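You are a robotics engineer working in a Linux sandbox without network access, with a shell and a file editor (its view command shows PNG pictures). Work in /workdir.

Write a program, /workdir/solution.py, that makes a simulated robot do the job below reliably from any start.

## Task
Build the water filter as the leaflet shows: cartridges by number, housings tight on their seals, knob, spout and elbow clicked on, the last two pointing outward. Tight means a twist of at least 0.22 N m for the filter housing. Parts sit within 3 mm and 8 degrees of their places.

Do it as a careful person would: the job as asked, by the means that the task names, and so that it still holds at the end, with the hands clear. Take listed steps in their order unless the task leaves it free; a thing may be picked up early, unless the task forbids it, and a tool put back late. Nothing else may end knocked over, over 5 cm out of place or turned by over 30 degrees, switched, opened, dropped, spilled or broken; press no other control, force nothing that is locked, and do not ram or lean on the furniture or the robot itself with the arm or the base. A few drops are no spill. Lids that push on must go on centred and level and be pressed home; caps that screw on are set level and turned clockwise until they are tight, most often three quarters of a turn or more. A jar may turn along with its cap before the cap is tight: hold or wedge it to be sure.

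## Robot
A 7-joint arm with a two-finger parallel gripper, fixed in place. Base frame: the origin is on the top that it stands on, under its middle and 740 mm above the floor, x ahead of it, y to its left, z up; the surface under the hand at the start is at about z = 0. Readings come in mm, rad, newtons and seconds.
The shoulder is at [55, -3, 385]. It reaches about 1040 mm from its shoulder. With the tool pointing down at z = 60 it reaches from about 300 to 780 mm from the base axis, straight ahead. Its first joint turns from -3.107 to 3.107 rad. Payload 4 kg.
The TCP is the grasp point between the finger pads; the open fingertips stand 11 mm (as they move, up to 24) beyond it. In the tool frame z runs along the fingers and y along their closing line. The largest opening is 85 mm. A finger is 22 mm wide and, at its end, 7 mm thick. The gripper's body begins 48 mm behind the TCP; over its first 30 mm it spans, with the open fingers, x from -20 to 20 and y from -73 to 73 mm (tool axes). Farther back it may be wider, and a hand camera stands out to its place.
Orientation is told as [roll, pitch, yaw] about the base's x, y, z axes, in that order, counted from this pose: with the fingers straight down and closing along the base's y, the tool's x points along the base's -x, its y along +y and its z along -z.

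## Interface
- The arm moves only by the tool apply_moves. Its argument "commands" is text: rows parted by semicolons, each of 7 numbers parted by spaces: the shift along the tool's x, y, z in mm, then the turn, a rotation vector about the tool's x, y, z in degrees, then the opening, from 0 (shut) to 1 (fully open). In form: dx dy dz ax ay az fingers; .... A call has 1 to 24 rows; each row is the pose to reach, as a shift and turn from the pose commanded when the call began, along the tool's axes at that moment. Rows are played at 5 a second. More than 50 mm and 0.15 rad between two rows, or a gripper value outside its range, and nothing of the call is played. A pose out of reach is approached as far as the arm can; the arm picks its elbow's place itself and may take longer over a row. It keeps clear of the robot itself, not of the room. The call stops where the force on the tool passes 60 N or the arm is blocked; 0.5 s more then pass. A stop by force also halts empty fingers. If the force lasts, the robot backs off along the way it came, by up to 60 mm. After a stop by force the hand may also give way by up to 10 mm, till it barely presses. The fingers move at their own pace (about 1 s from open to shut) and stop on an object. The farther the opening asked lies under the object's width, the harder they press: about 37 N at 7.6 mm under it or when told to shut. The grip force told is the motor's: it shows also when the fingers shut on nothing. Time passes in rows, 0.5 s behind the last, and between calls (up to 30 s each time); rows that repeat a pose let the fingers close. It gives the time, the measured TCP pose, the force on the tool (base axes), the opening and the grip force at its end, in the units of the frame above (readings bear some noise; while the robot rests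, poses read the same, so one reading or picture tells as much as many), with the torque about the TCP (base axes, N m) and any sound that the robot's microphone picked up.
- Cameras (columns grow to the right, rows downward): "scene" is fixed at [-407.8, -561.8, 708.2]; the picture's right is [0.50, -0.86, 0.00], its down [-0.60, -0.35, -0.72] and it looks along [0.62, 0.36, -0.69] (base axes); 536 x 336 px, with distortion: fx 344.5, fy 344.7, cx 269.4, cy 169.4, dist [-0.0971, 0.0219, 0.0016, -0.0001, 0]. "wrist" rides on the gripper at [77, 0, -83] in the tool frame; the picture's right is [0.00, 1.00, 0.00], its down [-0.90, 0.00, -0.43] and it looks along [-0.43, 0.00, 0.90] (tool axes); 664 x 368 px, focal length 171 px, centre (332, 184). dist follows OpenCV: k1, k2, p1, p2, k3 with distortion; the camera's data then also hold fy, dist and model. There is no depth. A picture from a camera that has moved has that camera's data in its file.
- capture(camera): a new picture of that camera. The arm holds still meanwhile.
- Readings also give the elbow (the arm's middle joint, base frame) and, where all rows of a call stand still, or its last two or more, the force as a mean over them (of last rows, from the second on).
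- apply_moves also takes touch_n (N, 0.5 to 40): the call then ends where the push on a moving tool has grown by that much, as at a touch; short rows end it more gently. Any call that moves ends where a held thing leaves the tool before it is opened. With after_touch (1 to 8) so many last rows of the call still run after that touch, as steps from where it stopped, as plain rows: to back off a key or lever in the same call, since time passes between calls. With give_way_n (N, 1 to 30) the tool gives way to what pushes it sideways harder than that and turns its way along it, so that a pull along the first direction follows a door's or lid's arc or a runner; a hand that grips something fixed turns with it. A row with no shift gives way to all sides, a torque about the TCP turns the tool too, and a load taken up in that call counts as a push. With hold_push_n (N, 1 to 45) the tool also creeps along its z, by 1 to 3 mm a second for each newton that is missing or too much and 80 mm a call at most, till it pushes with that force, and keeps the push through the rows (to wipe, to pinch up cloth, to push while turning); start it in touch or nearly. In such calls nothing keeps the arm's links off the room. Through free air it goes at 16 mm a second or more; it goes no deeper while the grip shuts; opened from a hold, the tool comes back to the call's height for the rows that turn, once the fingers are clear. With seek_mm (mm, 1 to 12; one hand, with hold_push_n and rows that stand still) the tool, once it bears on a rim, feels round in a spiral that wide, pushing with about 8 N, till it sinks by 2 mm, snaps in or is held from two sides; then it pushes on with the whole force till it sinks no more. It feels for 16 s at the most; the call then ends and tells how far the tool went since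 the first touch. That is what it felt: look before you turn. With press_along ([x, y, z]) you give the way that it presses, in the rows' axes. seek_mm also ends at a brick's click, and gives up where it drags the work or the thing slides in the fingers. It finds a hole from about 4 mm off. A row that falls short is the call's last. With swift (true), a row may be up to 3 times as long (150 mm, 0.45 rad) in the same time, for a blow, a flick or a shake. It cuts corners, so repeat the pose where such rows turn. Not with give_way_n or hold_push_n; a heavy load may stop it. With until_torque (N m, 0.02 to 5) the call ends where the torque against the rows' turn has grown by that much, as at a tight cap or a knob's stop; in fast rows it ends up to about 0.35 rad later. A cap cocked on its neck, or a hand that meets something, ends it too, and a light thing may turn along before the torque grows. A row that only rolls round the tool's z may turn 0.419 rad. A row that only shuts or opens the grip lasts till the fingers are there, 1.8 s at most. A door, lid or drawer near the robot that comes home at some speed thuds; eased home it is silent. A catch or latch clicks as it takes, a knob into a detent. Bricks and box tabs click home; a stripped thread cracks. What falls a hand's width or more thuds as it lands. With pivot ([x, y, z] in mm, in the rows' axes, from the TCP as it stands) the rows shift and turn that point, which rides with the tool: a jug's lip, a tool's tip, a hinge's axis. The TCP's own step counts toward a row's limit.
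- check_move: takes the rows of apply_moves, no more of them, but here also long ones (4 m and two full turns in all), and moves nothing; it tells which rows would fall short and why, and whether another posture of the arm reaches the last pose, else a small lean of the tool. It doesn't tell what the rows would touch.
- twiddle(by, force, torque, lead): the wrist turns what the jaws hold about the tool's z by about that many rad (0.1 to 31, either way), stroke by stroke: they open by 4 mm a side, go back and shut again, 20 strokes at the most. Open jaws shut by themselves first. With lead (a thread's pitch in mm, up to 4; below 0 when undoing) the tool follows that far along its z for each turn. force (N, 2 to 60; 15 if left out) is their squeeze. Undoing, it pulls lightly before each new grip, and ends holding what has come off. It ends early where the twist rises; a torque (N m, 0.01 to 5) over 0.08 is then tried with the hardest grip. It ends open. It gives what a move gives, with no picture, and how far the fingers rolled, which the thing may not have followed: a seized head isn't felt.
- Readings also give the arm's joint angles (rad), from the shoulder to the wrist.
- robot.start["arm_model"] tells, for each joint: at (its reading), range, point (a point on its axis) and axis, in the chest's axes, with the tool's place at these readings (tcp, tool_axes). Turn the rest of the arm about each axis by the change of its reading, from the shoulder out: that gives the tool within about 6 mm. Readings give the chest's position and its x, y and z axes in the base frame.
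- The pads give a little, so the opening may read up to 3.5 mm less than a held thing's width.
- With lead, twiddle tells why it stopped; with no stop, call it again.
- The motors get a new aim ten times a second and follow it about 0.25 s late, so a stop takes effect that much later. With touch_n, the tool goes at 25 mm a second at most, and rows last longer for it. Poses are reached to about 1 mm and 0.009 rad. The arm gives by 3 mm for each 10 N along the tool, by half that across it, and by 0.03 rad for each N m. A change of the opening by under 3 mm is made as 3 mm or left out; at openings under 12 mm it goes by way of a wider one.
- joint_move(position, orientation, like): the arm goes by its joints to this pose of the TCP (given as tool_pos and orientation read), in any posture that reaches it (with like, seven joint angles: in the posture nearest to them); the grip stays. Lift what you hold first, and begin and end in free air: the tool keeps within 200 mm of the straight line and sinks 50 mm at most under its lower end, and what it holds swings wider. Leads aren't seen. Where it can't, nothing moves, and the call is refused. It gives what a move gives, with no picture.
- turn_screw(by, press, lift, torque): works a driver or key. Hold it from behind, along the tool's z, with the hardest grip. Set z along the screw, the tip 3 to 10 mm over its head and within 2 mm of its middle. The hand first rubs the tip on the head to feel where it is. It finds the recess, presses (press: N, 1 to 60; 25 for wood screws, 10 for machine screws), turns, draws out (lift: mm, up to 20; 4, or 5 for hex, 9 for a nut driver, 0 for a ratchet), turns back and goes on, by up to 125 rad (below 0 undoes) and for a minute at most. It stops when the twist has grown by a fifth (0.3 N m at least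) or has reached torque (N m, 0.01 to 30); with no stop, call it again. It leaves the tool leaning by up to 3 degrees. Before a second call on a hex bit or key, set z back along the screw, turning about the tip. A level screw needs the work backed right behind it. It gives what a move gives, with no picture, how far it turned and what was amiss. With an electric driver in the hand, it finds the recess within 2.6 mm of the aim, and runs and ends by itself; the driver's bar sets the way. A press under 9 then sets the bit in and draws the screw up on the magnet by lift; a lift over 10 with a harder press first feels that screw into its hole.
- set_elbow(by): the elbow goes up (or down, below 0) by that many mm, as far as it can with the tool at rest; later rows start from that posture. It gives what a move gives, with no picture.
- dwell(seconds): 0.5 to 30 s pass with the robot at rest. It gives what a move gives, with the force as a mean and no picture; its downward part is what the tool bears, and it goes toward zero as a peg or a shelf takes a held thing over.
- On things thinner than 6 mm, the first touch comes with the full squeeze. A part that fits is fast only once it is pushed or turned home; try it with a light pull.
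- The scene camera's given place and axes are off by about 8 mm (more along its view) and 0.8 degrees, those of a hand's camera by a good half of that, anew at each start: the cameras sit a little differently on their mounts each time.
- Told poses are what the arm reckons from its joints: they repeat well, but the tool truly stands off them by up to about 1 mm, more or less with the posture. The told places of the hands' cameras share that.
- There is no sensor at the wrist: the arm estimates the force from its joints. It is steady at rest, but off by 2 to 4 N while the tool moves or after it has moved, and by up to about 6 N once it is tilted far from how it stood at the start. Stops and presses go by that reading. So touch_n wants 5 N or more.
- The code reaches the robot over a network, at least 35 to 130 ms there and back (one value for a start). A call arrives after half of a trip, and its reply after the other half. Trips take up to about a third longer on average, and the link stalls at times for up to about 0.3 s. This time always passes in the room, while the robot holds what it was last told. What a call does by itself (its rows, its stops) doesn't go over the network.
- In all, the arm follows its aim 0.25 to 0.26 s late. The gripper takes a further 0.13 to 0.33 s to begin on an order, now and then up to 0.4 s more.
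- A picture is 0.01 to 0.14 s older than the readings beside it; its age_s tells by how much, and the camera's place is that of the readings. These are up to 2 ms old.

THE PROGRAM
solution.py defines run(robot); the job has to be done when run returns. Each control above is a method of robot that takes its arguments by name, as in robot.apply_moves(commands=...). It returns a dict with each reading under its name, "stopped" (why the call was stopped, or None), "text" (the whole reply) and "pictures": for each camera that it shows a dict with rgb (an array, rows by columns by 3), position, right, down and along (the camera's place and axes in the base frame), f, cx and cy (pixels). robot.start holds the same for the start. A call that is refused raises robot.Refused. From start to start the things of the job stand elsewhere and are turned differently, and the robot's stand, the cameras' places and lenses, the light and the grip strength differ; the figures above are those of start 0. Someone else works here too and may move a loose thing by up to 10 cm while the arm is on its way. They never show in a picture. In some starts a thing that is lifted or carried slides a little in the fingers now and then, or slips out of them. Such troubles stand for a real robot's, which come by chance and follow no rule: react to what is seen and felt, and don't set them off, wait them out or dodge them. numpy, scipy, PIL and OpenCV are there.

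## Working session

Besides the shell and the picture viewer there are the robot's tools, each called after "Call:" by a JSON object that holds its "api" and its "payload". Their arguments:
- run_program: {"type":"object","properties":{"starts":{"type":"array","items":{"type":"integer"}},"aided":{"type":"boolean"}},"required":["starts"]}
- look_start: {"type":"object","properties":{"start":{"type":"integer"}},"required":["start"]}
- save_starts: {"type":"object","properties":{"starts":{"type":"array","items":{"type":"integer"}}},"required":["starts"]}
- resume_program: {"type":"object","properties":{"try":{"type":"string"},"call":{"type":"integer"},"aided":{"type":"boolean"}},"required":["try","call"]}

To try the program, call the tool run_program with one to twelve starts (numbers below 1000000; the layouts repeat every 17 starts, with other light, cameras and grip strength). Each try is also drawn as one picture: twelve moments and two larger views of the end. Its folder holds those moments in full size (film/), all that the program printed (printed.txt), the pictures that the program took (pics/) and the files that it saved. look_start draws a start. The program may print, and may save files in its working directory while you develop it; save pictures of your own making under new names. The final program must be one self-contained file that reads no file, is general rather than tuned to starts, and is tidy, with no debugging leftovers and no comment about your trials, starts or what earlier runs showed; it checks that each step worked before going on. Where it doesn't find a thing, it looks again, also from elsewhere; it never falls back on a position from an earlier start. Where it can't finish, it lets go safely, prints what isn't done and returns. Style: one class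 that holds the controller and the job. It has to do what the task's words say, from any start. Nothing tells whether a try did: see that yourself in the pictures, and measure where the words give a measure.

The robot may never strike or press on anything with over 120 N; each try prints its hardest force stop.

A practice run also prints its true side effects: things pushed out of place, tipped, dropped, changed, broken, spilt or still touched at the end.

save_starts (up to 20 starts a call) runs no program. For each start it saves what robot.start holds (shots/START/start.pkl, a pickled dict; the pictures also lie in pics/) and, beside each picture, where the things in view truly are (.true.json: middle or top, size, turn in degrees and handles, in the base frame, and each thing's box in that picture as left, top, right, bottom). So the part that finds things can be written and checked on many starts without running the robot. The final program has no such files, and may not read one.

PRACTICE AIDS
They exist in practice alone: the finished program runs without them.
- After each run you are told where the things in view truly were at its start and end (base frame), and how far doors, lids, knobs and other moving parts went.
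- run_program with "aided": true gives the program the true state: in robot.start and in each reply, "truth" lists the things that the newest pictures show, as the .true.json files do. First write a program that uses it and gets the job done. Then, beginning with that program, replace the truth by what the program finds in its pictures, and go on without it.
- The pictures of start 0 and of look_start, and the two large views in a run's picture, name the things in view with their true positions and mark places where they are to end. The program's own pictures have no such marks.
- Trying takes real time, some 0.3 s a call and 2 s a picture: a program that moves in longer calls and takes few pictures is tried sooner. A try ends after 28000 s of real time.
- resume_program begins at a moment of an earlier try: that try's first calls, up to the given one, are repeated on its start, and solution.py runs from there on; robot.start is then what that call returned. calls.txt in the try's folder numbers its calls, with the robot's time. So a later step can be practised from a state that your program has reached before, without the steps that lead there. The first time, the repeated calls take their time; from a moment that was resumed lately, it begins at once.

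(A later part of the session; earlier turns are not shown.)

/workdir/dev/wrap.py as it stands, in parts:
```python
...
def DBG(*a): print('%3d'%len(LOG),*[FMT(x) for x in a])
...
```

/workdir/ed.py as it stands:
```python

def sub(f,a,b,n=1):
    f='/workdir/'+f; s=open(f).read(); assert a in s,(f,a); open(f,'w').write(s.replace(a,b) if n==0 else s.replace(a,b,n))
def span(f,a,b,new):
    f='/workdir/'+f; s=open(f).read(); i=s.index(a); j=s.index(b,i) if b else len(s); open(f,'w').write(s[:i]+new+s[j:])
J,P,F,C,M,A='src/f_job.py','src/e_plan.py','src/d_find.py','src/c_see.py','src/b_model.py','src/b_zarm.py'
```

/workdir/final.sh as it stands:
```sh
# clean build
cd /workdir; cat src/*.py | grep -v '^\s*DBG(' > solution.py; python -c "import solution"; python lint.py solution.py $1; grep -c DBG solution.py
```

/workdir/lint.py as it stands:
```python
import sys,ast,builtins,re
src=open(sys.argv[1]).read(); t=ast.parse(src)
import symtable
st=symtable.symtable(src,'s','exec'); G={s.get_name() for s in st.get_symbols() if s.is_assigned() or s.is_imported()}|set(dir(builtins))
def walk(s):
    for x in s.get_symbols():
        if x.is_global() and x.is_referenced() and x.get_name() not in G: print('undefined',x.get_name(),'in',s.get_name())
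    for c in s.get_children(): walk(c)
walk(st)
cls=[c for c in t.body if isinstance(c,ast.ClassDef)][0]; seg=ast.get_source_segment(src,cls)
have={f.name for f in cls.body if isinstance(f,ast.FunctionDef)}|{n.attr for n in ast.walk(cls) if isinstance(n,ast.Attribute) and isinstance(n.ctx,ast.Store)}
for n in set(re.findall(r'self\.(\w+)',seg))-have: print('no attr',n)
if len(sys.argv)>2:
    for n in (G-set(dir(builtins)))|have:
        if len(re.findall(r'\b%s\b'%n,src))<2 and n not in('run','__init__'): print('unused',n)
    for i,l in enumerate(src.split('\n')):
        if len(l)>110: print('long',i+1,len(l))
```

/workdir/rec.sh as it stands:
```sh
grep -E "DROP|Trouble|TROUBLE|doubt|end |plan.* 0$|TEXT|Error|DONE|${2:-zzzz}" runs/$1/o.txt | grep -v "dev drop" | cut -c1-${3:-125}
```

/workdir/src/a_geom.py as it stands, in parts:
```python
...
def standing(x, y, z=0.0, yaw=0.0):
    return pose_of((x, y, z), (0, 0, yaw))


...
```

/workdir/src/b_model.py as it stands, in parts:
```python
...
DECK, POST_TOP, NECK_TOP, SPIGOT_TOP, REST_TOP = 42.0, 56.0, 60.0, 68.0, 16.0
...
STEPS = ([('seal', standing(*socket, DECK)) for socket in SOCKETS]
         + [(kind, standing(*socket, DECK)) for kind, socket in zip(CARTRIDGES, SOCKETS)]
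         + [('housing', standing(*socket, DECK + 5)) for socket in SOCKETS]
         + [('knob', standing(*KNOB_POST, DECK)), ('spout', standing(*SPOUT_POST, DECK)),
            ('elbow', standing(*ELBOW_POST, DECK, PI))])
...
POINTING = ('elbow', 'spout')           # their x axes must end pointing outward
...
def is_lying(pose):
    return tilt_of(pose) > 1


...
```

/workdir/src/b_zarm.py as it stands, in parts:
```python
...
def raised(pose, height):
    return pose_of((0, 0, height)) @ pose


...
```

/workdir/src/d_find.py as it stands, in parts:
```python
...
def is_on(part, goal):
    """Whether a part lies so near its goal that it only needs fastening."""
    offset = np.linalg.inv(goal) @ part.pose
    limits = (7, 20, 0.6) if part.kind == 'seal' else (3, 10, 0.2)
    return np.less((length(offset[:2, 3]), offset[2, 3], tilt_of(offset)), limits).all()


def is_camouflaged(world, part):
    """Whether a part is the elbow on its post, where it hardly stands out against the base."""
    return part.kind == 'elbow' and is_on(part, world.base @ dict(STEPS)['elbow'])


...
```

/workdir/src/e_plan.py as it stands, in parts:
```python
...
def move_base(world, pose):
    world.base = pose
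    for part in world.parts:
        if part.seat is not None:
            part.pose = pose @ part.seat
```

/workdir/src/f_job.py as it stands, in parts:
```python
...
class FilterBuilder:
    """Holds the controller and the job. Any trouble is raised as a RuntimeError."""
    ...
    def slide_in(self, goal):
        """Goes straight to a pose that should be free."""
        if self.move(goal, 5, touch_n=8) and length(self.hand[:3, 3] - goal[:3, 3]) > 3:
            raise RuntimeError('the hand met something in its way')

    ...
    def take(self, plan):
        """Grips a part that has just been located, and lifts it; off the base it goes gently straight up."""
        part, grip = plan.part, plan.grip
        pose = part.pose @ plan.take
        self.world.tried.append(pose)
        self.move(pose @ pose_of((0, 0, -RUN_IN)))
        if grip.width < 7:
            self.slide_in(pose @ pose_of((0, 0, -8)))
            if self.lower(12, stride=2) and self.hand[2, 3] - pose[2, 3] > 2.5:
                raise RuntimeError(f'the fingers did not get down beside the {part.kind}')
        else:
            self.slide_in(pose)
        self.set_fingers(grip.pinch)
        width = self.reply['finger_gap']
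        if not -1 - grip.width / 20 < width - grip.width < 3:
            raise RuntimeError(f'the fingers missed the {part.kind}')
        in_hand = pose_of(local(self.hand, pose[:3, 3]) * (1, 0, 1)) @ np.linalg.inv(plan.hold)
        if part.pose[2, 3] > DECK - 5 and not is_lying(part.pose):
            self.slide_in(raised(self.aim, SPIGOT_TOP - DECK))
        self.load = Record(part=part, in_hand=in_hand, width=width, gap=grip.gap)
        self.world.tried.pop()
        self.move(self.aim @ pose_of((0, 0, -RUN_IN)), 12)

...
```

```bash
cd /workdir && python - <<'EOF'
exec(open('ed.py').read())
sub(F,'''def is_camouflaged(world, part):
    """Whether a part is the elbow on its post, where it hardly stands out against the base."""
    return part.kind == 'elbow' and is_on(part, world.base @ dict(STEPS)['elbow'])
''','''def is_on_post(world, part):
    return part.kind in POINTING and is_on(part, world.base @ dict(STEPS)[part.kind])


def is_camouflaged(world, part):
    """Whether a part is the elbow on its post, where it hardly stands out against the base."""
    return part.kind == 'elbow' and is_on_post(world, part)
''')
sub(J,'''        if part.pose[2, 3] > DECK - 5 and not is_lying(part.pose):
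            self.slide_in(raised(self.aim, SPIGOT_TOP - DECK))''','''        if is_on_post(self.world, part):
            self.slide_in(raised(self.aim, POST_TOP - DECK + 5))''')
sub(J,"off the base it goes gently straight up","off a post it goes gently straight up")
EOF
./final.sh all; cat mk.sh; cat > dev/x5.py <<'EOF'
_click_on=FilterBuilder.click_on; ONCE={'elbow':1,'base':1}
def click_on(self,part):
    if ONCE.pop(part.kind,0): DBG('TEXT dev: elbow taken as mispointed'); return False
    return _click_on(self,part)
FilterBuilder.click_on=click_on
_inspect=FilterBuilder.inspect_base
def inspect_base(self):
    if sum(p.kind=='housing' and p.seat is not None for p in self.world.parts)==3 and ONCE.pop('base',0):
        DBG('TEXT dev: base belief shifted'); move_base(self.world,self.world.base@standing(25,2))
    return _inspect(self)
FilterBuilder.inspect_base=inspect_base
EOF
./mk.sh dev/x5.py
```

```text
0
cd /workdir; cat src/*.py dev/wrap.py $1 > solution.py; python -c "import solution"; python lint.py solution.py
```

Call:
{"api": "run_program", "payload": {"starts": [244,232,237,246,247,248,250,255], "aided": true}}

```text
start 244: the program ran to its end; ended at 1071 s after 464 calls; force stops 0; side effects: none; picture: runs/045_start244/film.png
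truly, at the start (base frame, mm): water filter base middle [296.0, -129.0, 34.0], turned -92.0 degrees; housing seal middle [414.0, -86.0, 19.0], turned -94.0 degrees; sediment cartridge middle [310.0, 80.0, 50.0], turned -171.0 degrees; housing seal middle [408.0, -176.0, 19.0], turned -94.0 degrees; carbon cartridge middle [178.0, 94.0, 50.0], turned 159.0 degrees; housing seal middle [402.0, -266.0, 19.0], turned -94.0 degrees; mineral cartridge middle [499.0, 102.0, 50.0], turned 132.0 degrees; filter housing middle [120.0, -301.0, 58.0], turned 57.0 degrees; filter housing middle [251.0, -371.0, 58.0], turned -88.0 degrees; filter housing middle [396.0, -498.0, 58.0], turned 29.0 degrees; gooseneck spout middle [154.0, -386.0, 65.0], turned -170.0 degrees; inlet elbow middle [255.0, 200.0, 18.0], turned 102.0 degrees; flow knob middle [342.0, 144.0, 13.0], turned 160.0 degrees; leaflet middle [568.0, -158.0, 133.0], turned -87.0 degrees; seal rest middle [408.0, -176.0, 8.0], turned -94.0 degrees
truly, at the end (base frame, mm): water filter base middle [292.0, -129.0, 34.0], turned -94.0 degrees; housing seal middle [294.0, -216.0, 44.0], turned -94.0 degrees; sediment cartridge middle [305.0, -45.0, 92.0], turned 157.0 degrees; carbon cartridge middle [300.0, -130.0, 92.0], turned 78.0 degrees; mineral cartridge middle [294.0, -215.0, 92.0], turned -29.0 degrees; filter housing middle [306.0, -45.0, 104.0], turned 118.0 degrees; filter housing middle [300.0, -130.0, 104.0], turned -121.0 degrees; filter housing middle [295.0, -215.0, 104.0], turned -26.0 degrees; gooseneck spout middle [307.0, -296.0, 107.0], turned -94.0 degrees; inlet elbow middle [310.0, 23.0, 60.0], turned -91.0 degrees; flow knob middle [256.0, -273.0, 55.0], turned 7.0 degrees; seal rest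 middle [409.0, -175.0, 8.0], turned -94.0 degrees; leaflet middle [568.0, -158.0, 133.0], turned -87.0 degrees

start 232: the program ran to its end; ended at 1087 s after 431 calls; force stops 0; side effects: none; picture: runs/045_start232/film.png
truly, at the start (base frame, mm): water filter base middle [128.0, -239.0, 34.0], turned -141.0 degrees; housing seal middle [300.0, -285.0, 19.0], turned -134.0 degrees; sediment cartridge middle [300.0, -111.0, 50.0], turned -136.0 degrees; housing seal middle [237.0, -350.0, 19.0], turned -134.0 degrees; carbon cartridge middle [246.0, -9.0, 50.0], turned -134.0 degrees; housing seal middle [175.0, -414.0, 19.0], turned -134.0 degrees; mineral cartridge middle [391.0, -144.0, 50.0], turned -89.0 degrees; filter housing middle [-94.0, -434.0, 58.0], turned -139.0 degrees; filter housing middle [-42.0, -500.0, 58.0], turned -109.0 degrees; filter housing middle [154.0, -629.0, 58.0], turned 71.0 degrees; gooseneck spout middle [-166.0, -304.0, 65.0], turned 67.0 degrees; inlet elbow middle [329.0, -6.0, 18.0], turned -177.0 degrees; flow knob middle [370.0, -59.0, 13.0], turned 153.0 degrees; seal rest middle [237.0, -350.0, 8.0], turned -134.0 degrees; leaflet middle [362.0, -442.0, 133.0], turned -138.0 degrees
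truly, at the end (base frame, mm): water filter base middle [127.0, -237.0, 34.0], turned -141.0 degrees; sediment cartridge middle [198.0, -190.0, 92.0], turned -167.0 degrees; carbon cartridge middle [132.0, -243.0, 92.0], turned 125.0 degrees; mineral cartridge middle [66.0, -296.0, 92.0], turned -170.0 degrees; filter housing middle [132.0, -244.0, 104.0], turned 178.0 degrees; filter housing middle [199.0, -191.0, 104.0], turned -98.0 degrees; filter housing middle [66.0, -297.0, 104.0], turned 83.0 degrees; gooseneck spout middle [14.0, -361.0, 107.0], turned -142.0 degrees; inlet elbow middle [252.0, -148.0, 60.0], turned -142.0 degrees; flow knob middle [-4.0, -307.0, 55.0], turned 13.0 degrees; seal rest middle [236.0, -350.0, 8.0], turned -134.0 degrees; leaflet middle [362.0, -442.0, 133.0], turned -138.0 degrees

start 237: the program ran to its end; ended at 1401 s after 615 calls; force stops 0; side effects: none; picture: runs/045_start237/film.png
truly, at the start (base frame, mm): water filter base middle [165.0, -219.0, 34.0], turned -133.0 degrees; housing seal middle [309.0, -251.0, 19.0], turned -132.0 degrees; sediment cartridge middle [285.0, -3.0, 50.0], turned -143.0 degrees; housing seal middle [248.0, -317.0, 19.0], turned -132.0 degrees; carbon cartridge middle [363.0, -31.0, 50.0], turned 28.0 degrees; housing seal middle [188.0, -384.0, 19.0], turned -132.0 degrees; mineral cartridge middle [386.0, -176.0, 50.0], turned -48.0 degrees; filter housing middle [-1.0, -188.0, 58.0], turned 180.0 degrees; filter housing middle [-73.0, -325.0, 58.0], turned -130.0 degrees; filter housing middle [69.0, -562.0, 58.0], turned -135.0 degrees; gooseneck spout middle [-189.0, -337.0, 65.0], turned 144.0 degrees; inlet elbow middle [401.0, 50.0, 18.0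], turned -83.0 degrees; flow knob middle [514.0, -78.0, 13.0], turned -16.0 degrees; scrap tray middle [567.0, 72.0, 11.0], turned -135.0 degrees; new cartridge middle [484.0, 173.0, 41.0], turned 135.0 degrees; leaflet middle [868.0, 54.0, 133.0], turned -135.0 degrees
truly, at the end (base frame, mm): water filter base middle [163.0, -217.0, 34.0], turned -133.0 degrees; housing seal middle [111.0, -285.0, 44.0], turned -119.0 degrees; sediment cartridge middle [227.0, -160.0, 92.0], turned 178.0 degrees; carbon cartridge middle [169.0, -222.0, 92.0], turned -63.0 degrees; mineral cartridge middle [111.0, -284.0, 92.0], turned -139.0 degrees; filter housing middle [111.0, -284.0, 104.0], turned 169.0 degrees; filter housing middle [227.0, -160.0, 104.0], turned -67.0 degrees; filter housing middle [169.0, -222.0, 104.0], turned -174.0 degrees; gooseneck spout middle [70.0, -356.0, 107.0], turned -133.0 degrees; inlet elbow middle [274.0, -110.0, 60.0], turned -134.0 degrees; flow knob middle [44.0, -305.0, 55.0], turned -175.0 degrees; seal rest middle [247.0, -318.0, 8.0], turned -132.0 degrees; leaflet middle [394.0, -402.0, 133.0], turned -132.0 degrees

start 246: the program ran to its end; ended at 1142 s after 489 calls; force stops 0; side effects: none; picture: runs/045_start246/film.png
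truly, at the start (base frame, mm): water filter base middle [258.0, -225.0, 34.0], turned -85.0 degrees; housing seal middle [405.0, -186.0, 19.0], turned -93.0 degrees; sediment cartridge middle [292.0, 12.0, 50.0], turned -72.0 degrees; housing seal middle [401.0, -276.0, 19.0], turned -93.0 degrees; carbon cartridge middle [229.0, 71.0, 50.0], turned -159.0 degrees; housing seal middle [397.0, -366.0, 19.0], turned -93.0 degrees; mineral cartridge middle [443.0, -52.0, 50.0], turned -172.0 degrees; filter housing middle [140.0, -470.0, 58.0], turned -57.0 degrees; filter housing middle [343.0, -459.0, 58.0], turned -52.0 degrees; filter housing middle [417.0, -545.0, 58.0], turned -180.0 degrees; gooseneck spout middle [222.0, -563.0, 65.0], turned -136.0 degrees; inlet elbow middle [147.0, 37.0, 18.0], turned -62.0 degrees; flow knob middle [366.0, 109.0, 13.0], turned 77.0 degrees; leaflet middle [576.0, -217.0, 133.0], turned -90.0 degrees; scrap tray middle [350.0, 303.0, 11.0], turned -90.0 degrees
truly, at the end (base frame, mm): water filter base middle [258.0, -225.0, 34.0], turned -85.0 degrees; sediment cartridge middle [258.0, -139.0, 92.0], turned -103.0 degrees; carbon cartridge middle [265.0, -224.0, 92.0], turned 131.0 degrees; mineral cartridge middle [273.0, -308.0, 92.0], turned 78.0 degrees; filter housing middle [266.0, -224.0, 104.0], turned -39.0 degrees; filter housing middle [258.0, -139.0, 104.0], turned -51.0 degrees; filter housing middle [273.0, -309.0, 104.0], turned 137.0 degrees; gooseneck spout middle [297.0, -388.0, 107.0], turned -86.0 degrees; inlet elbow middle [253.0, -71.0, 60.0], turned -86.0 degrees; flow knob middle [243.0, -372.0, 55.0], turned -53.0 degrees; seal rest middle [400.0, -277.0, 8.0], turned -93.0 degrees; leaflet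 middle [576.0, -217.0, 133.0], turned -90.0 degrees

start 247: the program ran to its end; ended at 1067 s after 458 calls; force stops 0; side effects: none; picture: runs/045_start247/film.png
truly, at the start (base frame, mm): water filter base middle [389.0, 65.0, 34.0], turned -126.0 degrees; housing seal middle [607.0, 40.0, 19.0], turned -134.0 degrees; sediment cartridge middle [704.0, 120.0, 50.0], turned -148.0 degrees; housing seal middle [545.0, -25.0, 19.0], turned -134.0 degrees; carbon cartridge middle [572.0, 249.0, 50.0], turned 33.0 degrees; housing seal middle [483.0, -90.0, 19.0], turned -134.0 degrees; mineral cartridge middle [766.0, 201.0, 50.0], turned 72.0 degrees; filter housing middle [204.0, -100.0, 58.0], turned -151.0 degrees; filter housing middle [281.0, -153.0, 58.0], turned -137.0 degrees; filter housing middle [311.0, -294.0, 58.0], turned -7.0 degrees; gooseneck spout middle [186.0, -212.0, 65.0], turned -112.0 degrees; inlet elbow middle [487.0, 313.0, 18.0], turned -111.0 degrees; flow knob middle [606.0, 177.0, 13.0], turned 83.0 degrees
truly, at the end (base frame, mm): water filter base middle [387.0, 65.0, 34.0], turned -126.0 degrees; sediment cartridge middle [443.0, 129.0, 92.0], turned -148.0 degrees; carbon cartridge middle [394.0, 60.0, 92.0], turned 22.0 degrees; mineral cartridge middle [344.0, -9.0, 92.0], turned -39.0 degrees; filter housing middle [344.0, -9.0, 104.0], turned -73.0 degrees; filter housing middle [394.0, 60.0, 104.0], turned -74.0 degrees; filter housing middle [444.0, 129.0, 104.0], turned 33.0 degrees; gooseneck spout middle [311.0, -85.0, 107.0], turned -126.0 degrees; inlet elbow middle [485.0, 184.0, 60.0], turned -131.0 degrees; flow knob middle [280.0, -38.0, 55.0], turned -7.0 degrees; seal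 rest middle [545.0, -24.0, 8.0], turned -133.0 degrees; leaflet middle [639.0, -155.0, 133.0], turned -133.0 degrees

start 248: the program ran to its end; ended at 1095 s after 468 calls; force stops 0; side effects: none; picture: runs/045_start248/film.png
truly, at the start (base frame, mm): water filter base middle [403.0, 78.0, 34.0], turned -145.0 degrees; housing seal middle [590.0, 14.0, 19.0], turned -135.0 degrees; sediment cartridge middle [633.0, 159.0, 50.0], turned -87.0 degrees; housing seal middle [526.0, -49.0, 19.0], turned -135.0 degrees; carbon cartridge middle [432.0, 289.0, 50.0], turned -162.0 degrees; housing seal middle [462.0, -113.0, 19.0], turned -135.0 degrees; mineral cartridge middle [619.0, 236.0, 50.0], turned 163.0 degrees; filter housing middle [215.0, -82.0, 58.0], turned -136.0 degrees; filter housing middle [386.0, -172.0, 58.0], turned -47.0 degrees; filter housing middle [311.0, -262.0, 58.0], turned -72.0 degrees; gooseneck spout middle [146.0, -175.0, 65.0], turned 93.0 degrees; inlet elbow middle [518.0, 270.0, 18.0], turned -140.0 degrees; flow knob middle [702.0, 263.0, 13.0], turned 12.0 degrees; leaflet middle [647.0, -163.0, 133.0], turned -131.0 degrees; seal rest middle [526.0, -49.0, 8.0], turned -135.0 degrees
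truly, at the end (base frame, mm): water filter base middle [400.0, 78.0, 34.0], turned -146.0 degrees; housing seal middle [335.0, 24.0, 44.0], turned -179.0 degrees; sediment cartridge middle [475.0, 119.0, 92.0], turned -138.0 degrees; housing seal middle [404.0, 71.0, 45.0], turned -123.0 degrees; carbon cartridge middle [405.0, 71.0, 92.0], turned 177.0 degrees; housing seal middle [476.0, 120.0, 45.0], turned -120.0 degrees; mineral cartridge middle [335.0, 23.0, 92.0], turned 142.0 degrees; filter housing middle [335.0, 23.0, 104.0], turned -80.0 degrees; filter housing middle [475.0, 119.0, 104.0], turned -14.0 degrees; filter housing middle [405.0, 71.0, 104.0], turned -21.0 degrees; gooseneck spout middle [278.0, -37.0, 107.0], turned -145.0 degrees; inlet elbow middle [532.0, 158.0, 60.0], turned -146.0 degrees; flow knob middle [265.0, 18.0, 55.0], turned 82.0 degrees; seal rest middle [525.0, -42.0, 8.0], turned -135.0 degrees; leaflet middle [647.0, -163.0, 133.0], turned -131.0 degrees

start 250: the program ran to its end; ended at 1277 s after 548 calls; force stops 0; side effects: none; picture: runs/045_start250/film.png
truly, at the start (base frame, mm): water filter base middle [237.0, 357.0, 34.0], turned -85.0 degrees; housing seal middle [398.0, 349.0, 19.0], turned -86.0 degrees; sediment cartridge middle [280.0, 586.0, 50.0], turned -75.0 degrees; housing seal middle [405.0, 259.0, 19.0], turned -86.0 degrees; carbon cartridge middle [185.0, 603.0, 50.0], turned -75.0 degrees; housing seal middle [412.0, 170.0, 19.0], turned -86.0 degrees; mineral cartridge middle [399.0, 562.0, 50.0], turned 71.0 degrees; filter housing middle [190.0, 112.0, 58.0], turned -70.0 degrees; filter housing middle [312.0, 100.0, 58.0], turned -148.0 degrees; filter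 housing middle [416.0, 20.0, 58.0], turned -87.0 degrees; gooseneck spout middle [241.0, -29.0, 65.0], turned -45.0 degrees; inlet elbow middle [287.0, 729.0, 18.0], turned -38.0 degrees; flow knob middle [267.0, 666.0, 13.0], turned -145.0 degrees; leaflet middle [562.0, 337.0, 133.0], turned -88.0 degrees; seal rest middle [405.0, 259.0, 8.0], turned -86.0 degrees
truly, at the end (base frame, mm): water filter base middle [235.0, 356.0, 34.0], turned -86.0 degrees; sediment cartridge middle [237.0, 441.0, 92.0], turned -50.0 degrees; carbon cartridge middle [244.0, 356.0, 92.0], turned -86.0 degrees; mineral cartridge middle [249.0, 272.0, 92.0], turned 71.0 degrees; filter housing middle [249.0, 272.0, 104.0], turned -42.0 degrees; filter housing middle [243.0, 357.0, 104.0], turned -118.0 degrees; filter housing middle [237.0, 441.0, 104.0], turned -25.0 degrees; gooseneck spout middle [273.0, 193.0, 107.0], turned -86.0 degrees; inlet elbow middle [232.0, 510.0, 60.0], turned -85.0 degrees; flow knob middle [219.0, 208.0, 55.0], turned 159.0 degrees; seal rest middle [404.0, 260.0, 8.0], turned -86.0 degrees; leaflet middle [562.0, 337.0, 133.0], turned -88.0 degrees

start 255: the program ran to its end; ended at 1242 s after 554 calls; force stops 0; side effects: none; picture: runs/045_start255/film.png
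truly, at the start (base frame, mm): water filter base middle [110.0, -240.0, 34.0], turned -130.0 degrees; housing seal middle [247.0, -303.0, 19.0], turned -142.0 degrees; sediment cartridge middle [339.0, -265.0, 50.0], turned -129.0 degrees; housing seal middle [176.0, -358.0, 19.0], turned -142.0 degrees; carbon cartridge middle [256.0, -44.0, 50.0], turned 142.0 degrees; housing seal middle [105.0, -413.0, 19.0], turned -142.0 degrees; mineral cartridge middle [369.0, -216.0, 50.0], turned 47.0 degrees; filter housing middle [-155.0, -346.0, 58.0], turned -48.0 degrees; filter housing middle [-21.0, -470.0, 58.0], turned -131.0 degrees; filter housing middle [52.0, -528.0, 58.0], turned -102.0 degrees; gooseneck spout middle [-95.0, -432.0, 65.0], turned 36.0 degrees; inlet elbow middle [399.0, -18.0, 18.0], turned 4.0 degrees; flow knob middle [305.0, -192.0, 13.0], turned -85.0 degrees; leaflet middle [280.0, -525.0, 133.0], turned -134.0 degrees; seal rest middle [176.0, -358.0, 8.0], turned -142.0 degrees
truly, at the end (base frame, mm): water filter base middle [106.0, -234.0, 34.0], turned -132.0 degrees; sediment cartridge middle [168.0, -176.0, 92.0], turned -81.0 degrees; carbon cartridge middle [111.0, -240.0, 92.0], turned 60.0 degrees; mineral cartridge middle [54.0, -302.0, 92.0], turned -15.0 degrees; filter housing middle [169.0, -176.0, 104.0], turned 1.0 degrees; filter housing middle [112.0, -239.0, 104.0], turned 174.0 degrees; filter housing middle [54.0, -302.0, 104.0], turned -138.0 degrees; gooseneck spout middle [14.0, -374.0, 107.0], turned -131.0 degrees; inlet elbow middle [215.0, -125.0, 60.0], turned -131.0 degrees; flow knob middle [-13.0, -324.0, 55.0], turned 163.0 degrees; seal rest middle [175.0, -358.0, 8.0], turned -142.0 degrees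; leaflet middle [280.0, -525.0, 133.0], turned -134.0 degrees
```

```bash
cd /workdir && ./final.sh all && wc -l solution.py && grep -n "DBG\|truth\|open(" solution.py | head; ls; for r in 045_start237 045_start250 045_start255; do echo == $r; ./rec.sh $r "MOVED|pointing|Trouble|Giving" | head -30; done
```

```text
0
c1.py
calls.py
data
dev
ed.py
final.sh
fitbase.py
jt.py
last.sh
lay.py
lay.txt
lib.py
lint.py
m2.py
mk.sh
mkstate.py
mont.py
off.py
out.sh
p1.npy
pics
rec.sh
rep.sh
runs
shots
solution.py
src
src_v1
src_v2
src_v3
start0
t1.py
t10.py
t11.py
t12.py
t13.py
t2.py
t20.py
t21.py
t22.py
t23.py
t24.py
t25.py
t3.py
t30.py
t31.py
t32.py
t33.py
t34.py
t35.py
t36.py
t37.py
t38.py
t39.py
t4.py
t40.py
t41.py
t42.py
t43.py
t44.py
t45.py
t46.py
t47.py
t5.py
t50.py
t51.py
t52.py
t53.py
t54.py
t55.py
t56.py
t57.py
t58.py
t59.py
t6.py
t60.py
t61.py
t7.py
t8.py
t9.py
v
vt.py
== 045_start237
  2 TEXT unwound [-0.7 0.83 -1.2 1.63 0.8 1.26 2.49] [-0.06 0.37 -0.02 1.39 0 1.38 0]
Trouble: the seal sags in the fingers
110 TROUBLE 0 [169.4 -249 111.5] [308 -251 19] tilt 0; [180 -224 85] tilt 16; [229 -162 45] tilt 0;
118 MOVED housing seal [188 -384 19] [4 -463 3] tilt 0
146 doubt seal inf 0 [0.61 8.34 44.5] 0 true [58.5 62.2 0.5] tilt 0
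150 doubt seal 1.73 0.83 [289.3 47.2 2.5] 0 true [0.5 -0.2 0.5] tilt 0
154 doubt seal 1.69 0.85 [-73.1 127.1 18.5] 0 true [0.2 -0.6 0.5] tilt 0
315 TEXT apply_moves stopped in row 3: the torque grew by the amount asked; the commanded pose is now the measured one
319 TEXT apply_moves stopped in row 2: the torque grew by the amount asked; the commanded pose is now the measured one
388 TEXT dev: base belief shifted
Trouble: the base is not where it was
394 TROUBLE 0 [240.8 -209.6 230] [112 -285 104] tilt 0; [227 -160 104] tilt 0; [169 -222 104] tilt 0;
492 TEXT dev: elbow taken as mispointed
Trouble: the elbow does not sit as it should
493 TROUBLE 0 [269 -115.6 121.5] [273 -110 61] tilt 0;
526 doubt elbow inf 0.48 [-145.4 8.3 60] 0 true [-0.4 -0.9 1] tilt 0 yaw 0
548 pointing 11.5 true [-1.8 0.4 1] tilt 0 yaw 11
Trouble: the elbow does not sit as it should
549 TROUBLE 1 [286.1 -114.6 140.2] [272 -109 61] tilt 0;
582 doubt elbow inf 0.4 [-145.2 8.87 60] 0 true [-0.3 -0.4 1] tilt 0 yaw -1
604 pointing -1.47 true [0 -0.6 1] tilt 0 yaw -1
615 DONE sed 0 car 0 min 1 hou 1 hou 1 hou 1 kno 1 spo 1/y0 elb 0/y-1
== 045_start250
 57 doubt sediment 1.16 0.88 [-224.5 62 50] 0 true [-0.6 -0.1 0] tilt 0
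 61 doubt knob 1.09 0.93 [-305.5 54.1 13] 0 true [0.7 -0.1 0] tilt 0
 69 doubt spout 1.04 0.76 [370.9 -38.7 65.9] 0 true [-0.9 0.6 -0.9] tilt 0 yaw 1
284 TEXT dev: base belief shifted
Trouble: the base is not where it was
289 TROUBLE 0 [268.4 417.5 229.4] [251 272 104] tilt 0; [244 357 104] tilt 0; [238 441 104] tilt 0;
322 doubt spout 1.05 0.8 [370.4 -35.8 65.9] 0 true [-0.9 0.6 -0.9] tilt 0 yaw 1
341 MOVED flow knob [267 666 13] [300 617 13] tilt 0
Trouble: the fingers missed the knob
345 TROUBLE 0 [259.7 662.5 33] [300 617 13] tilt 0;
378 doubt spout 1.04 0.63 [371.2 -32.7 65.9] 0 true [-1.4 1.5 -0.9] tilt 0 yaw 2
383 doubt knob inf 0 [146 -27 55] 0 true [81.1 408.3 -42] tilt 0
387 doubt knob 1.61 0.85 [-256 83.1 13] 0 true [-0.3 -0.5 0] tilt 0
471 TEXT dev: elbow taken as mispointed
Trouble: the elbow does not sit as it should
472 TROUBLE 0 [230 528.5 121.6] [232 509 61] tilt 0;
504 doubt elbow inf 0.47 [-144.9 7.55 60] 0 true [-0.2 -0.9 1] tilt 0 yaw 1
537 pointing 1.32 true [-0.7 -0.5 1] tilt 0 yaw 1
548 DONE sed 0 car 1 min 0 hou 1 hou 1 hou 1 kno 1 spo 1/y0 elb 0/y1
== 045_start255
 59 doubt spout 1.18 0.69 [297.6 -36.8 65.9] 0 true [-0.3 0.1 -0.9] tilt 0 yaw 1
 63 doubt sediment 1.1 0.75 [-128.4 192.1 50] 0 true [0.1 0.2 0] tilt 0
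284 TEXT apply_moves stopped in row 3: the torque grew by the amount asked; the commanded pose is now the measured one
288 TEXT apply_moves stopped in row 2: the torque grew by the amount asked; the commanded pose is now the measured one
357 TEXT dev: base belief shifted
360 MOVED water filter base [110 -240 34] [107 -234 34] tilt 0
Trouble: the base is not where it was
363 TROUBLE 0 [183.7 -248.7 229.9] [170 -176 104] tilt 0; [113 -240 104] tilt 0; [57 -303 104] tilt 0;
445 plan elbow 16.6 26 [-0.05 347.1 28.1 -0.15 0 0] 0
460 MOVED inlet elbow [399 -18 18] [407 -25 18] tilt 0
474 TEXT dev: elbow taken as mispointed
Trouble: the elbow does not sit as it should
475 TROUBLE 0 [213.2 -128.3 130.8] [214 -126 61] tilt 0;
509 doubt elbow inf 0.27 [-144.8 7.57 60] 0 true [-0.7 -0.9 1] tilt 0 yaw 0
543 pointing -2.93 true [-1.3 -1.3 1] tilt 0 yaw 1
554 DONE sed 1 car 1 min 1 hou 1 hou 1 hou 1 kno 1 spo 1/y1 elb 0/y1
```

```bash
cd /workdir && cat final.sh; wc -l solution.py; grep -n "DBG\|truth\|open(" solution.py | head; sed -n 1,420p solution.py
```

```text
# clean build
cd /workdir; cat src/*.py | grep -v '^\s*DBG(' > solution.py; python -c "import solution"; python lint.py solution.py $1; grep -c DBG solution.py
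1747 solution.py
"""Builds the water filter with a 7-joint arm, a parallel gripper and the wrist camera.

Lengths are in mm and angles in rad. A pose is a 4 x 4 matrix in the robot's base frame.
"""
from contextlib import suppress
from functools import cache, partial
from types import SimpleNamespace as Record

import cv2
import numpy as np
from scipy import ndimage
from scipy.optimize import least_squares
from scipy.spatial.transform import Rotation, Slerp

PI = np.pi

# ---------------------------------------------------------------------------- geometry


def wrap(angle):
    return (angle + PI) % (2 * PI) - PI


def length(vectors):
    return np.linalg.norm(vectors, axis=-1)


def unit(vectors):
    return vectors / (length(vectors)[..., None] + 1e-12)


def pose_of(shift=(0, 0, 0), turn=(0, 0, 0)):
    pose = np.eye(4)
    pose[:3, :3] = Rotation.from_rotvec(turn).as_matrix()
    pose[:3, 3] = shift
    return pose


def standing(x, y, z=0.0, yaw=0.0):
    return pose_of((x, y, z), (0, 0, yaw))


def between(start, goal, share):
    step = np.linalg.inv(start) @ goal
    return start @ pose_of(share * step[:3, 3], share * Rotation.from_matrix(step[:3, :3]).as_rotvec())


def yaw_of(pose):
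    return np.arctan2(pose[..., 1, 0], pose[..., 0, 0])


def tilt_of(pose):
    return np.arccos(np.clip(pose[..., 2, 2], -1, 1))


def carried(pose, points):
    """Points given in the axes of a pose, in the axes around it."""
    return np.asarray(points, float) @ pose[:3, :3].T + pose[:3, 3]


def swept(poses, points):
    """The same for each of many poses."""
    return points @ poses[:, :3, :3].transpose(0, 2, 1) + poses[:, None, :3, 3]


def local(pose, points):
    """Points in the axes of a pose."""
    return (np.asarray(points, float) - pose[:3, 3]) @ pose[:3, :3]


def circle(radius, z=0.0, count=16):
    angles = np.arange(count) * 2 * PI / count
    return np.stack([radius * np.cos(angles), radius * np.sin(angles), np.full(count, z)], 1)


def lattice(xs, ys, zs):
    return np.stack(np.meshgrid(xs, ys, zs, indexing='ij'), -1).astype(float)


def ramp(values, zero, one):
    return np.clip((values - zero) / (one - zero), 0, 1)


# ---------------------------------------------------------------------------- the kit

BASE_SIZE = np.array([340.0, 110.0, 42.0])
BASE_ROUNDING = 2.0
SOCKETS = [(-85, 8), (0, 8), (85, 8)]
KNOB_POST, ELBOW_POST, SPOUT_POST = (146, -27.3), (-145.5, 8), (146, 26)
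DECK, POST_TOP, NECK_TOP, SPIGOT_TOP, REST_TOP = 42.0, 56.0, 60.0, 68.0, 16.0
REST_SIZE = np.array([250.0, 44.0])
LEAFLET_WIDTH, LEAFLET_HEIGHT, LEAFLET_SLOPE = 420.0, 266.0, 2.0
WALL_HEIGHT = 1000.0
THREAD_PITCH = 3.0
LOOSE_HOUSING = 53.0                    # the height of a housing's foot before it is screwed on

CARTRIDGES = ('sediment', 'carbon', 'mineral')

# The leaflet's steps in their order: each part with its seat in the axes of the filter's base.
STEPS = ([('seal', standing(*socket, DECK)) for socket in SOCKETS]
         + [(kind, standing(*socket, DECK)) for kind, socket in zip(CARTRIDGES, SOCKETS)]
         + [('housing', standing(*socket, DECK + 5)) for socket in SOCKETS]
         + [('knob', standing(*KNOB_POST, DECK)), ('spout', standing(*SPOUT_POST, DECK)),
            ('elbow', standing(*ELBOW_POST, DECK, PI))])


def rod(colour, start, end, radius, bore=0.0):
    """A cylinder; a lone number is a height on the z axis. Glass and labels have no colour."""
    start, end = (np.array((0, 0, p) if np.isscalar(p) else p, float) for p in (start, end))
    axis = unit(end - start)
    side = unit(np.cross(axis, [0, 1, 0]))
    return Record(colour=colour, start=start, end=end, radius=radius, bore=bore, axis=axis,
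                  sides=np.array([side, np.cross(axis, side)]), length=length(end - start))


def cartridge_rods(colour):
    return [rod(colour, 0, 38, 17, bore=5), rod(None, 38, 62, 17), rod(colour, 62, 100, 17)]


def spout_rods():
    bend = [(26 - 26 * np.cos(a), 0, 102 + 26 * np.sin(a)) for a in np.linspace(0, PI, 7)]
    pipe = [30, *bend, (52, 0, 90)]
    return ([rod('chrome', 0, 29, 16.5), rod('chrome', 29, 30, 16.5)]
            + [rod('chrome', a, b, 4) for a, b in zip(pipe, pipe[1:])])


RODS = dict(
    housing=[rod('blue', 0, 13, 27.7, bore=23), rod(None, 13, 97, 25), rod('blue', 97, 113, 26.6),
             rod('blue', 113, 115, 25)],
    mineral=cartridge_rods('green'),
    carbon=cartridge_rods('black'),
    sediment=cartridge_rods('white'),
    seal=[rod('red', 0, 5, 27.3, bore=23)],
    knob=[rod('blue', 0, 24, 14, bore=5), rod('blue', 24, 26, 12)],
    elbow=[rod('white', 0, 34, 13), rod('white', 34, 36, 11),
           rod('white', (10, 0, 26), (26, 0, 26), 8), rod('blue', (26, 0, 26), (30, 0, 26), 6.5)],
    spout=spout_rods())
NECKS = [rod(None, (*socket, DECK), (*socket, NECK_TOP), 22) for socket in SOCKETS]


def skin(rods, step):
    """Points about a step apart all over the rods, and the colour at each."""
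    points, colours = [], []
    for piece in rods:
        rings = [(piece.radius, t) for t in np.linspace(0, piece.length, int(piece.length / step) + 2)]
        rings += [(r, t) for r in np.arange(piece.bore, piece.radius, step) for t in (0, piece.length)]
        for radius, t in rings:
            ring = circle(radius, count=int(2 * PI * radius / step) + 3)[:, :2] @ piece.sides
            points.append(piece.start + t * piece.axis + ring)
            colours += [piece.colour] * len(ring)
    return np.vstack(points), np.array(colours, object)


def distance_to_rods(rods, points):
    """How far points lie outside the rods; below 0 inside."""
    nearest = np.inf
    for piece in rods:
        offset = points - (piece.start + piece.end) / 2
        over = np.stack([abs(offset @ piece.axis) - piece.length / 2,
                         length(offset @ piece.sides.T) - piece.radius], -1)
        nearest = np.minimum(nearest, length(np.maximum(over, 0)) + np.minimum(over.max(-1), 0))
    return nearest


def distance_to_box(low, high, points):
    over = np.maximum(np.subtract(low, points), points - high)
    return length(np.maximum(over, 0)) + np.minimum(over.max(-1), 0)


POINTING = ('elbow', 'spout')           # their x axes must end pointing outward
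HEIGHTS = {kind: skin(rods, 5)[0][:, 2].max() for kind, rods in RODS.items()}


def new_part(kind, pose):
    """A loose part; once it is on the filter's base, seat is its pose in the base's axes."""
    return Record(kind=kind, pose=pose, seat=None)


def middle_of(part):
    return carried(part.pose, (0, 0, HEIGHTS[part.kind] / 2))


def points_of(part):
    return carried(part.pose, skin(RODS[part.kind], 6)[0])


def top_of(part):
    return points_of(part)[:, 2].max()


def resting(kind, level, tilt=0.0, spin=0.0):
    """A part's pose when it is spun about its own axis, tilted, and then set down on a level."""
    part = new_part(kind, pose_of(turn=(0, tilt, 0)) @ standing(0, 0, -HEIGHTS[kind] / 2, spin))
    return pose_of((0, 0, level - points_of(part)[:, 2].min())) @ part.pose


def rests_of(kind):
    """How a part usually rests, and then how it may have come to rest after a slip."""
    if kind == 'seal':
        return ([resting(kind, REST_TOP), resting(kind, NECK_TOP)]
                + [resting(kind, level, tilt) for level in (0, DECK) for tilt in (0, 0.45, 0.9, 1.3)])
    ways = dict(spout=[(1.65, -PI / 2), (1.65, PI / 2), (1.15, 0)],
                elbow=[(PI / 2, -1.38), (PI / 2, 1.38), (PI / 2, 0)]).get(kind, [(PI / 2, 0)])
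    return ([resting(kind, 0), resting(kind, LOOSE_HOUSING if kind == 'housing' else DECK)]
            + [resting(kind, level, *way) for level in (0, DECK) for way in ways])


def is_lying(pose):
    return tilt_of(pose) > 1


def has_heading(kind, pose):
    """Whether a turn about the upright changes how a part looks."""
    return kind in POINTING or tilt_of(pose) > 0.3


# ---------------------------------------------------------------------------- the arm

SHOULDER = np.array([60.0, 0.0, 385.0])
UPPER_ARM, FOREARM, WRIST_TO_TCP = 420.8, 314.3, 309.5
NEAREST, FARTHEST = 249.0, 724.0        # of the wrist from the shoulder
MOST_ROLL = 2.7                         # of the camera's side away from straight outward
PLATE = ((-90, -130, 60), (122, 218, 100))
MAST = (-50, 160)
CAMERA = pose_of((76.9, 0, -83.4), (0, -0.4449, 0)) @ standing(0, 0, 0, PI / 2)
FULL_GAP = 85.0
HIGH = 340.0                            # a height of the TCP that clears all on the table


def hand_pose(position, heading, lean=0.0, roll=0.0):
    """The camera stands out toward the heading, and a lean above 0 tips the wrist that way."""
    pose = pose_of(position)
    pose[:3, :3] = Rotation.from_euler('ZYX', (heading, lean, roll)).as_matrix() * [1, -1, -1]
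    return pose


def raised(pose, height):
    return pose_of((0, 0, height)) @ pose


def wrist_of(poses):
    """The wrist's place from the shoulder."""
    return poses[..., :3, 3] - WRIST_TO_TCP * poses[..., :3, 2] - SHOULDER


def to_polar(pose):
    """The wrist's bearing and radius, the TCP's height, heading less bearing, lean and roll."""
    x, y, _ = wrist_of(pose)
    heading, lean, roll = Rotation.from_matrix(pose[:3, :3] * [1, -1, -1]).as_euler('ZYX')
    bearing = np.arctan2(y, x)
    return np.array([bearing, np.hypot(x, y), pose[2, 3], wrap(heading - bearing), lean, roll])


def from_polar(polar):
    """The reverse of to_polar, with the radius brought within reach."""
    bearing, radius, height, heading, lean, roll = polar
    pose = hand_pose((0, 0, height), bearing + heading, lean, roll)
    wrist = wrist_of(pose)
    limits = np.sqrt(np.maximum(np.array([NEAREST - 3, FARTHEST + 4]) ** 2 - wrist[2] ** 2, 0))
    pose[:2, 3] = np.clip(radius, *limits) * np.array([np.cos(bearing), np.sin(bearing)]) - wrist[:2]
    return pose


def within_reach(pose):
    return from_polar(to_polar(pose))


def in_reach(poses):
    """Whether the arm can take each pose and rise a little way straight up from it."""
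    wrist = wrist_of(poses)
    radius, bearing = length(wrist[:, :2]), np.arctan2(wrist[:, 1], wrist[:, 0])
    good = abs(wrap(yaw_of(poses) - bearing)) < MOST_ROLL
    for rise in (0, 30, 60):
        span = np.hypot(radius, wrist[:, 2] + rise)
        bend = np.arccos(np.clip((FOREARM ** 2 + span ** 2 - UPPER_ARM ** 2) / (2 * FOREARM * span), -1, 1))
        slope = np.arctan2(wrist[:, 2] + rise, radius) - bend
        forearm = np.stack([np.cos(slope) * np.cos(bearing), np.cos(slope) * np.sin(bearing),
                            np.sin(slope)], 1)
        good &= (span > NEAREST) & (span < FARTHEST) & ((forearm * poses[:, :3, 2]).sum(1) > -0.3)
    return good


def fingertip(gap):
    """How far the fingertips stand beyond the TCP at this opening."""
    return np.interp(gap, (7, 20, 34, 52, 70, 85), (24.7, 24.5, 23.5, 21.1, 16.6, 11.4))


def hand_boxes(gap):
    """The hand as boxes (low corner, high corner) in its own axes; the pads come first."""
    tip, half = fingertip(gap), gap / 2
    finger = [((-11, half, tip - 38), (11, half + 7, tip)),
              ((-9, half + 7, tip - 38), (9, half + 12, tip - 10)),
              ((-18, half + 2, tip - 48), (18, half + 20, tip - 36)),
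              ((-19, half + 2, tip - 66), (19, half + 31, tip - 48))]
    boxes = [np.sort(np.array(box) * [1, side, 1], 0) for box in finger for side in (-1, 1)]
    return boxes + [np.array(box, float) for box in (
        ((-20, -max(58, half + 31), -100), (20, max(58, half + 31), tip - 66)),
        ((-40, -40, -170), (40, 40, -85)),
        ((40, -24, -120), (109, 24, -72)),
        ((-46, -46, -180), (76, 46, -145)),
        ((-48, -55, -340), (48, 55, -180)))]


@cache
def hand_points(gap):
    """Points on the hand's skin; fully open, it also claims the room that its fingers close through."""
    boxes, points = hand_boxes(gap), []
    if gap > FULL_GAP - 5:
        boxes.append(np.array([(-11, -gap / 2, 10), (11, gap / 2, fingertip(0))]))
    for low, high in boxes:
        step = 8 if high[2] > -60 else 14 if high[2] > -100 else 26
        block = lattice(*[np.linspace(a, b, int((b - a) / step) + 2) for a, b in zip(low, high)])
        points.append(block[distance_to_box(low, high, block) > -0.01])
    return np.vstack(points)


# ---------------------------------------------------------------------------- pictures

TABLE_COLOUR = np.array([1.293, 1.0, 0.751])


def colour_gain(images):
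    """Factors for red, green and blue that give the table, the warmest large surface, its own colour."""
    rgb = np.concatenate([cv2.blur(image, (3, 3))[:200:4, ::4].reshape(-1, 3) for image in images]) + 4.0
    rgb = rgb[rgb[:, 0] > 35]
    warmth = np.log(rgb[:, 0] / rgb[:, 2])
    typical = np.percentile(warmth, 90)
    for _ in range(3):
        wood = abs(warmth - typical) < 0.15
        typical = np.median(warmth[wood])
    return TABLE_COLOUR / (np.median(rgb[wood] / rgb[wood, 1:2], 0) * np.percentile(rgb[wood, 1], 60))


def colour_maps(image, gain):
    """For each colour, how much of it (in per cent) each pixel has; bright white and chrome count double."""
    rgb = ((image + 4.0) * gain).astype(np.float32)
    r, g, b = np.moveaxis(np.log(cv2.GaussianBlur(rgb, (0, 0), 0.6) + 0.03), 2, 0)
    red = ramp(r - 2 * g + b, 0.08, 0.3) * ramp(r - b, 0.25, 0.4)
    green = ramp(np.minimum(g - r, g - b), 0.05, 0.2)
    blue = ramp(b - r, 0.12, 0.4) * ramp(b - g, 0.0, 0.12)
    grey = ramp(r - b, 0.38, 0.2) * ramp(b - r, 0.35, 0.15) * (1 - green)
    dark = ramp(r, 0.1, -0.25) * ramp(np.exp(r) - np.exp(b), 0.25, 0.13)
    shares = dict(red=red, green=green, blue=blue, black=dark * (1 - green) * (1 - blue),
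                  white=grey * (ramp(b, -0.45, -0.05) + ramp(b, 0, 0.6)),
                  chrome=grey + ramp(b, -0.2, 0.5),
                  wood=ramp(r - b, 0.24, 0.38) * (1 - red) * ramp(g, -1.7, -1.2))
    return {colour: np.uint8(100 * share + 0.5) for colour, share in shares.items()}


def coloured(view, gain):
    view.gain, view.maps = gain, colour_maps(view.image, gain)
    return view


def make_view(picture, gap):
    """A picture with its camera's pose; `clear` is 1 where the fingers are not in the way."""
    told = pose_of(picture['position'])
    axes = np.array([picture['right'], picture['down'], picture['along']]).T
    told[:3, :3] = Rotation.from_matrix(axes).as_matrix()
    view = Record(image=picture['rgb'], told=told, tool=told @ np.linalg.inv(CAMERA), gap=gap,
                  f=picture['f'], centre=np.array([picture['cx'], picture['cy']]) - 0.5)
    return mounted(view, np.eye(4))


def mounted(view, mount):
    """Corrects a view for how the camera truly sits on its mount."""
    view.pose = view.told @ mount
    view.clear = np.zeros(view.image.shape[:2], np.uint8)
    view.clear[1:-1, 1:-1] = 1
    for low, high in hand_boxes(view.gap)[:9]:
        corners = carried(view.tool, lattice(*zip(low, high)).reshape(-1, 3))
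        cv2.fillConvexPoly(view.clear, cv2.convexHull(project(view, corners).round().astype(np.int32)), 0)
    view.clear = cv2.erode(view.clear, np.ones((5, 5)))
    return view


def unmasked(view):
    """The view with the pixels around the fingers."""
    return Record(**{**vars(view), 'clear': np.ones_like(view.clear)})


def project(view, points, pose=None):
    q = local(view.pose if pose is None else pose, points)
    depth = np.maximum(q[..., 2], 0.03 * length(q[..., :2]) + 0.01)
    return q[..., :2] / depth[..., None] * view.f + view.centre


def sample(image, pixels):
    """An image's values at any array of pixels, 0 outside it."""
    flat = pixels.reshape(-1, 2).astype(np.float32)
    grid = np.resize(flat, (len(flat) // 512 + 1, 512, 2))
    values = cv2.remap(np.float32(image), grid, None, cv2.INTER_LINEAR)
    return values.reshape((-1,) + image.shape[2:])[:len(flat)].reshape(pixels.shape[:-1] + image.shape[2:])


def seen(views, points, colour):
    """A colour's mean share over the views at these points; steep, near views count most."""
    weights, shares = 0.0, 0.0
    for view in views:
        pixels = project(view, points)
        way = view.pose[:3, 3] - points
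        weight = sample(view.clear, pixels) * (way[..., 2] / length(way)) ** 3 * 400 / length(way)
        weights += weight
        shares += weight * np.minimum(sample(view.maps[colour], pixels) / 100, 1)
    return shares / np.maximum(weights, 0.3)


def find_edges(view, pixels, normals, colour, reach):
    """Where, within reach along the outward normals, the colour ends; and which were found."""
    steps = np.arange(-reach - 2.5, reach + 2.51, 0.5)
    path = pixels[:, None] + normals[:, None] * steps[:, None]
    slope = length(ndimage.gaussian_filter1d(sample(view.image, path) * view.gain, 1.3, 1, 1))
    share = sample(view.maps[colour], path) / 100
    before, at, after = slope[:, 3:-5], slope[:, 4:-4], slope[:, 5:-3]
    fall = (share[:, :-8] - share[:, 8:]) * (at >= before) * (at >= after)
    rows = np.arange(len(pixels))
    best = np.argmax(fall * np.sqrt(at), 1)
    before, at, after = before[rows, best], at[rows, best], after[rows, best]
    offset = steps[best + 4] + 0.25 * (before - after) / np.minimum(before - 2 * at + after, -1e-9)
    found = pixels + normals * np.clip(offset, -reach - 1, reach + 1)[:, None]
```

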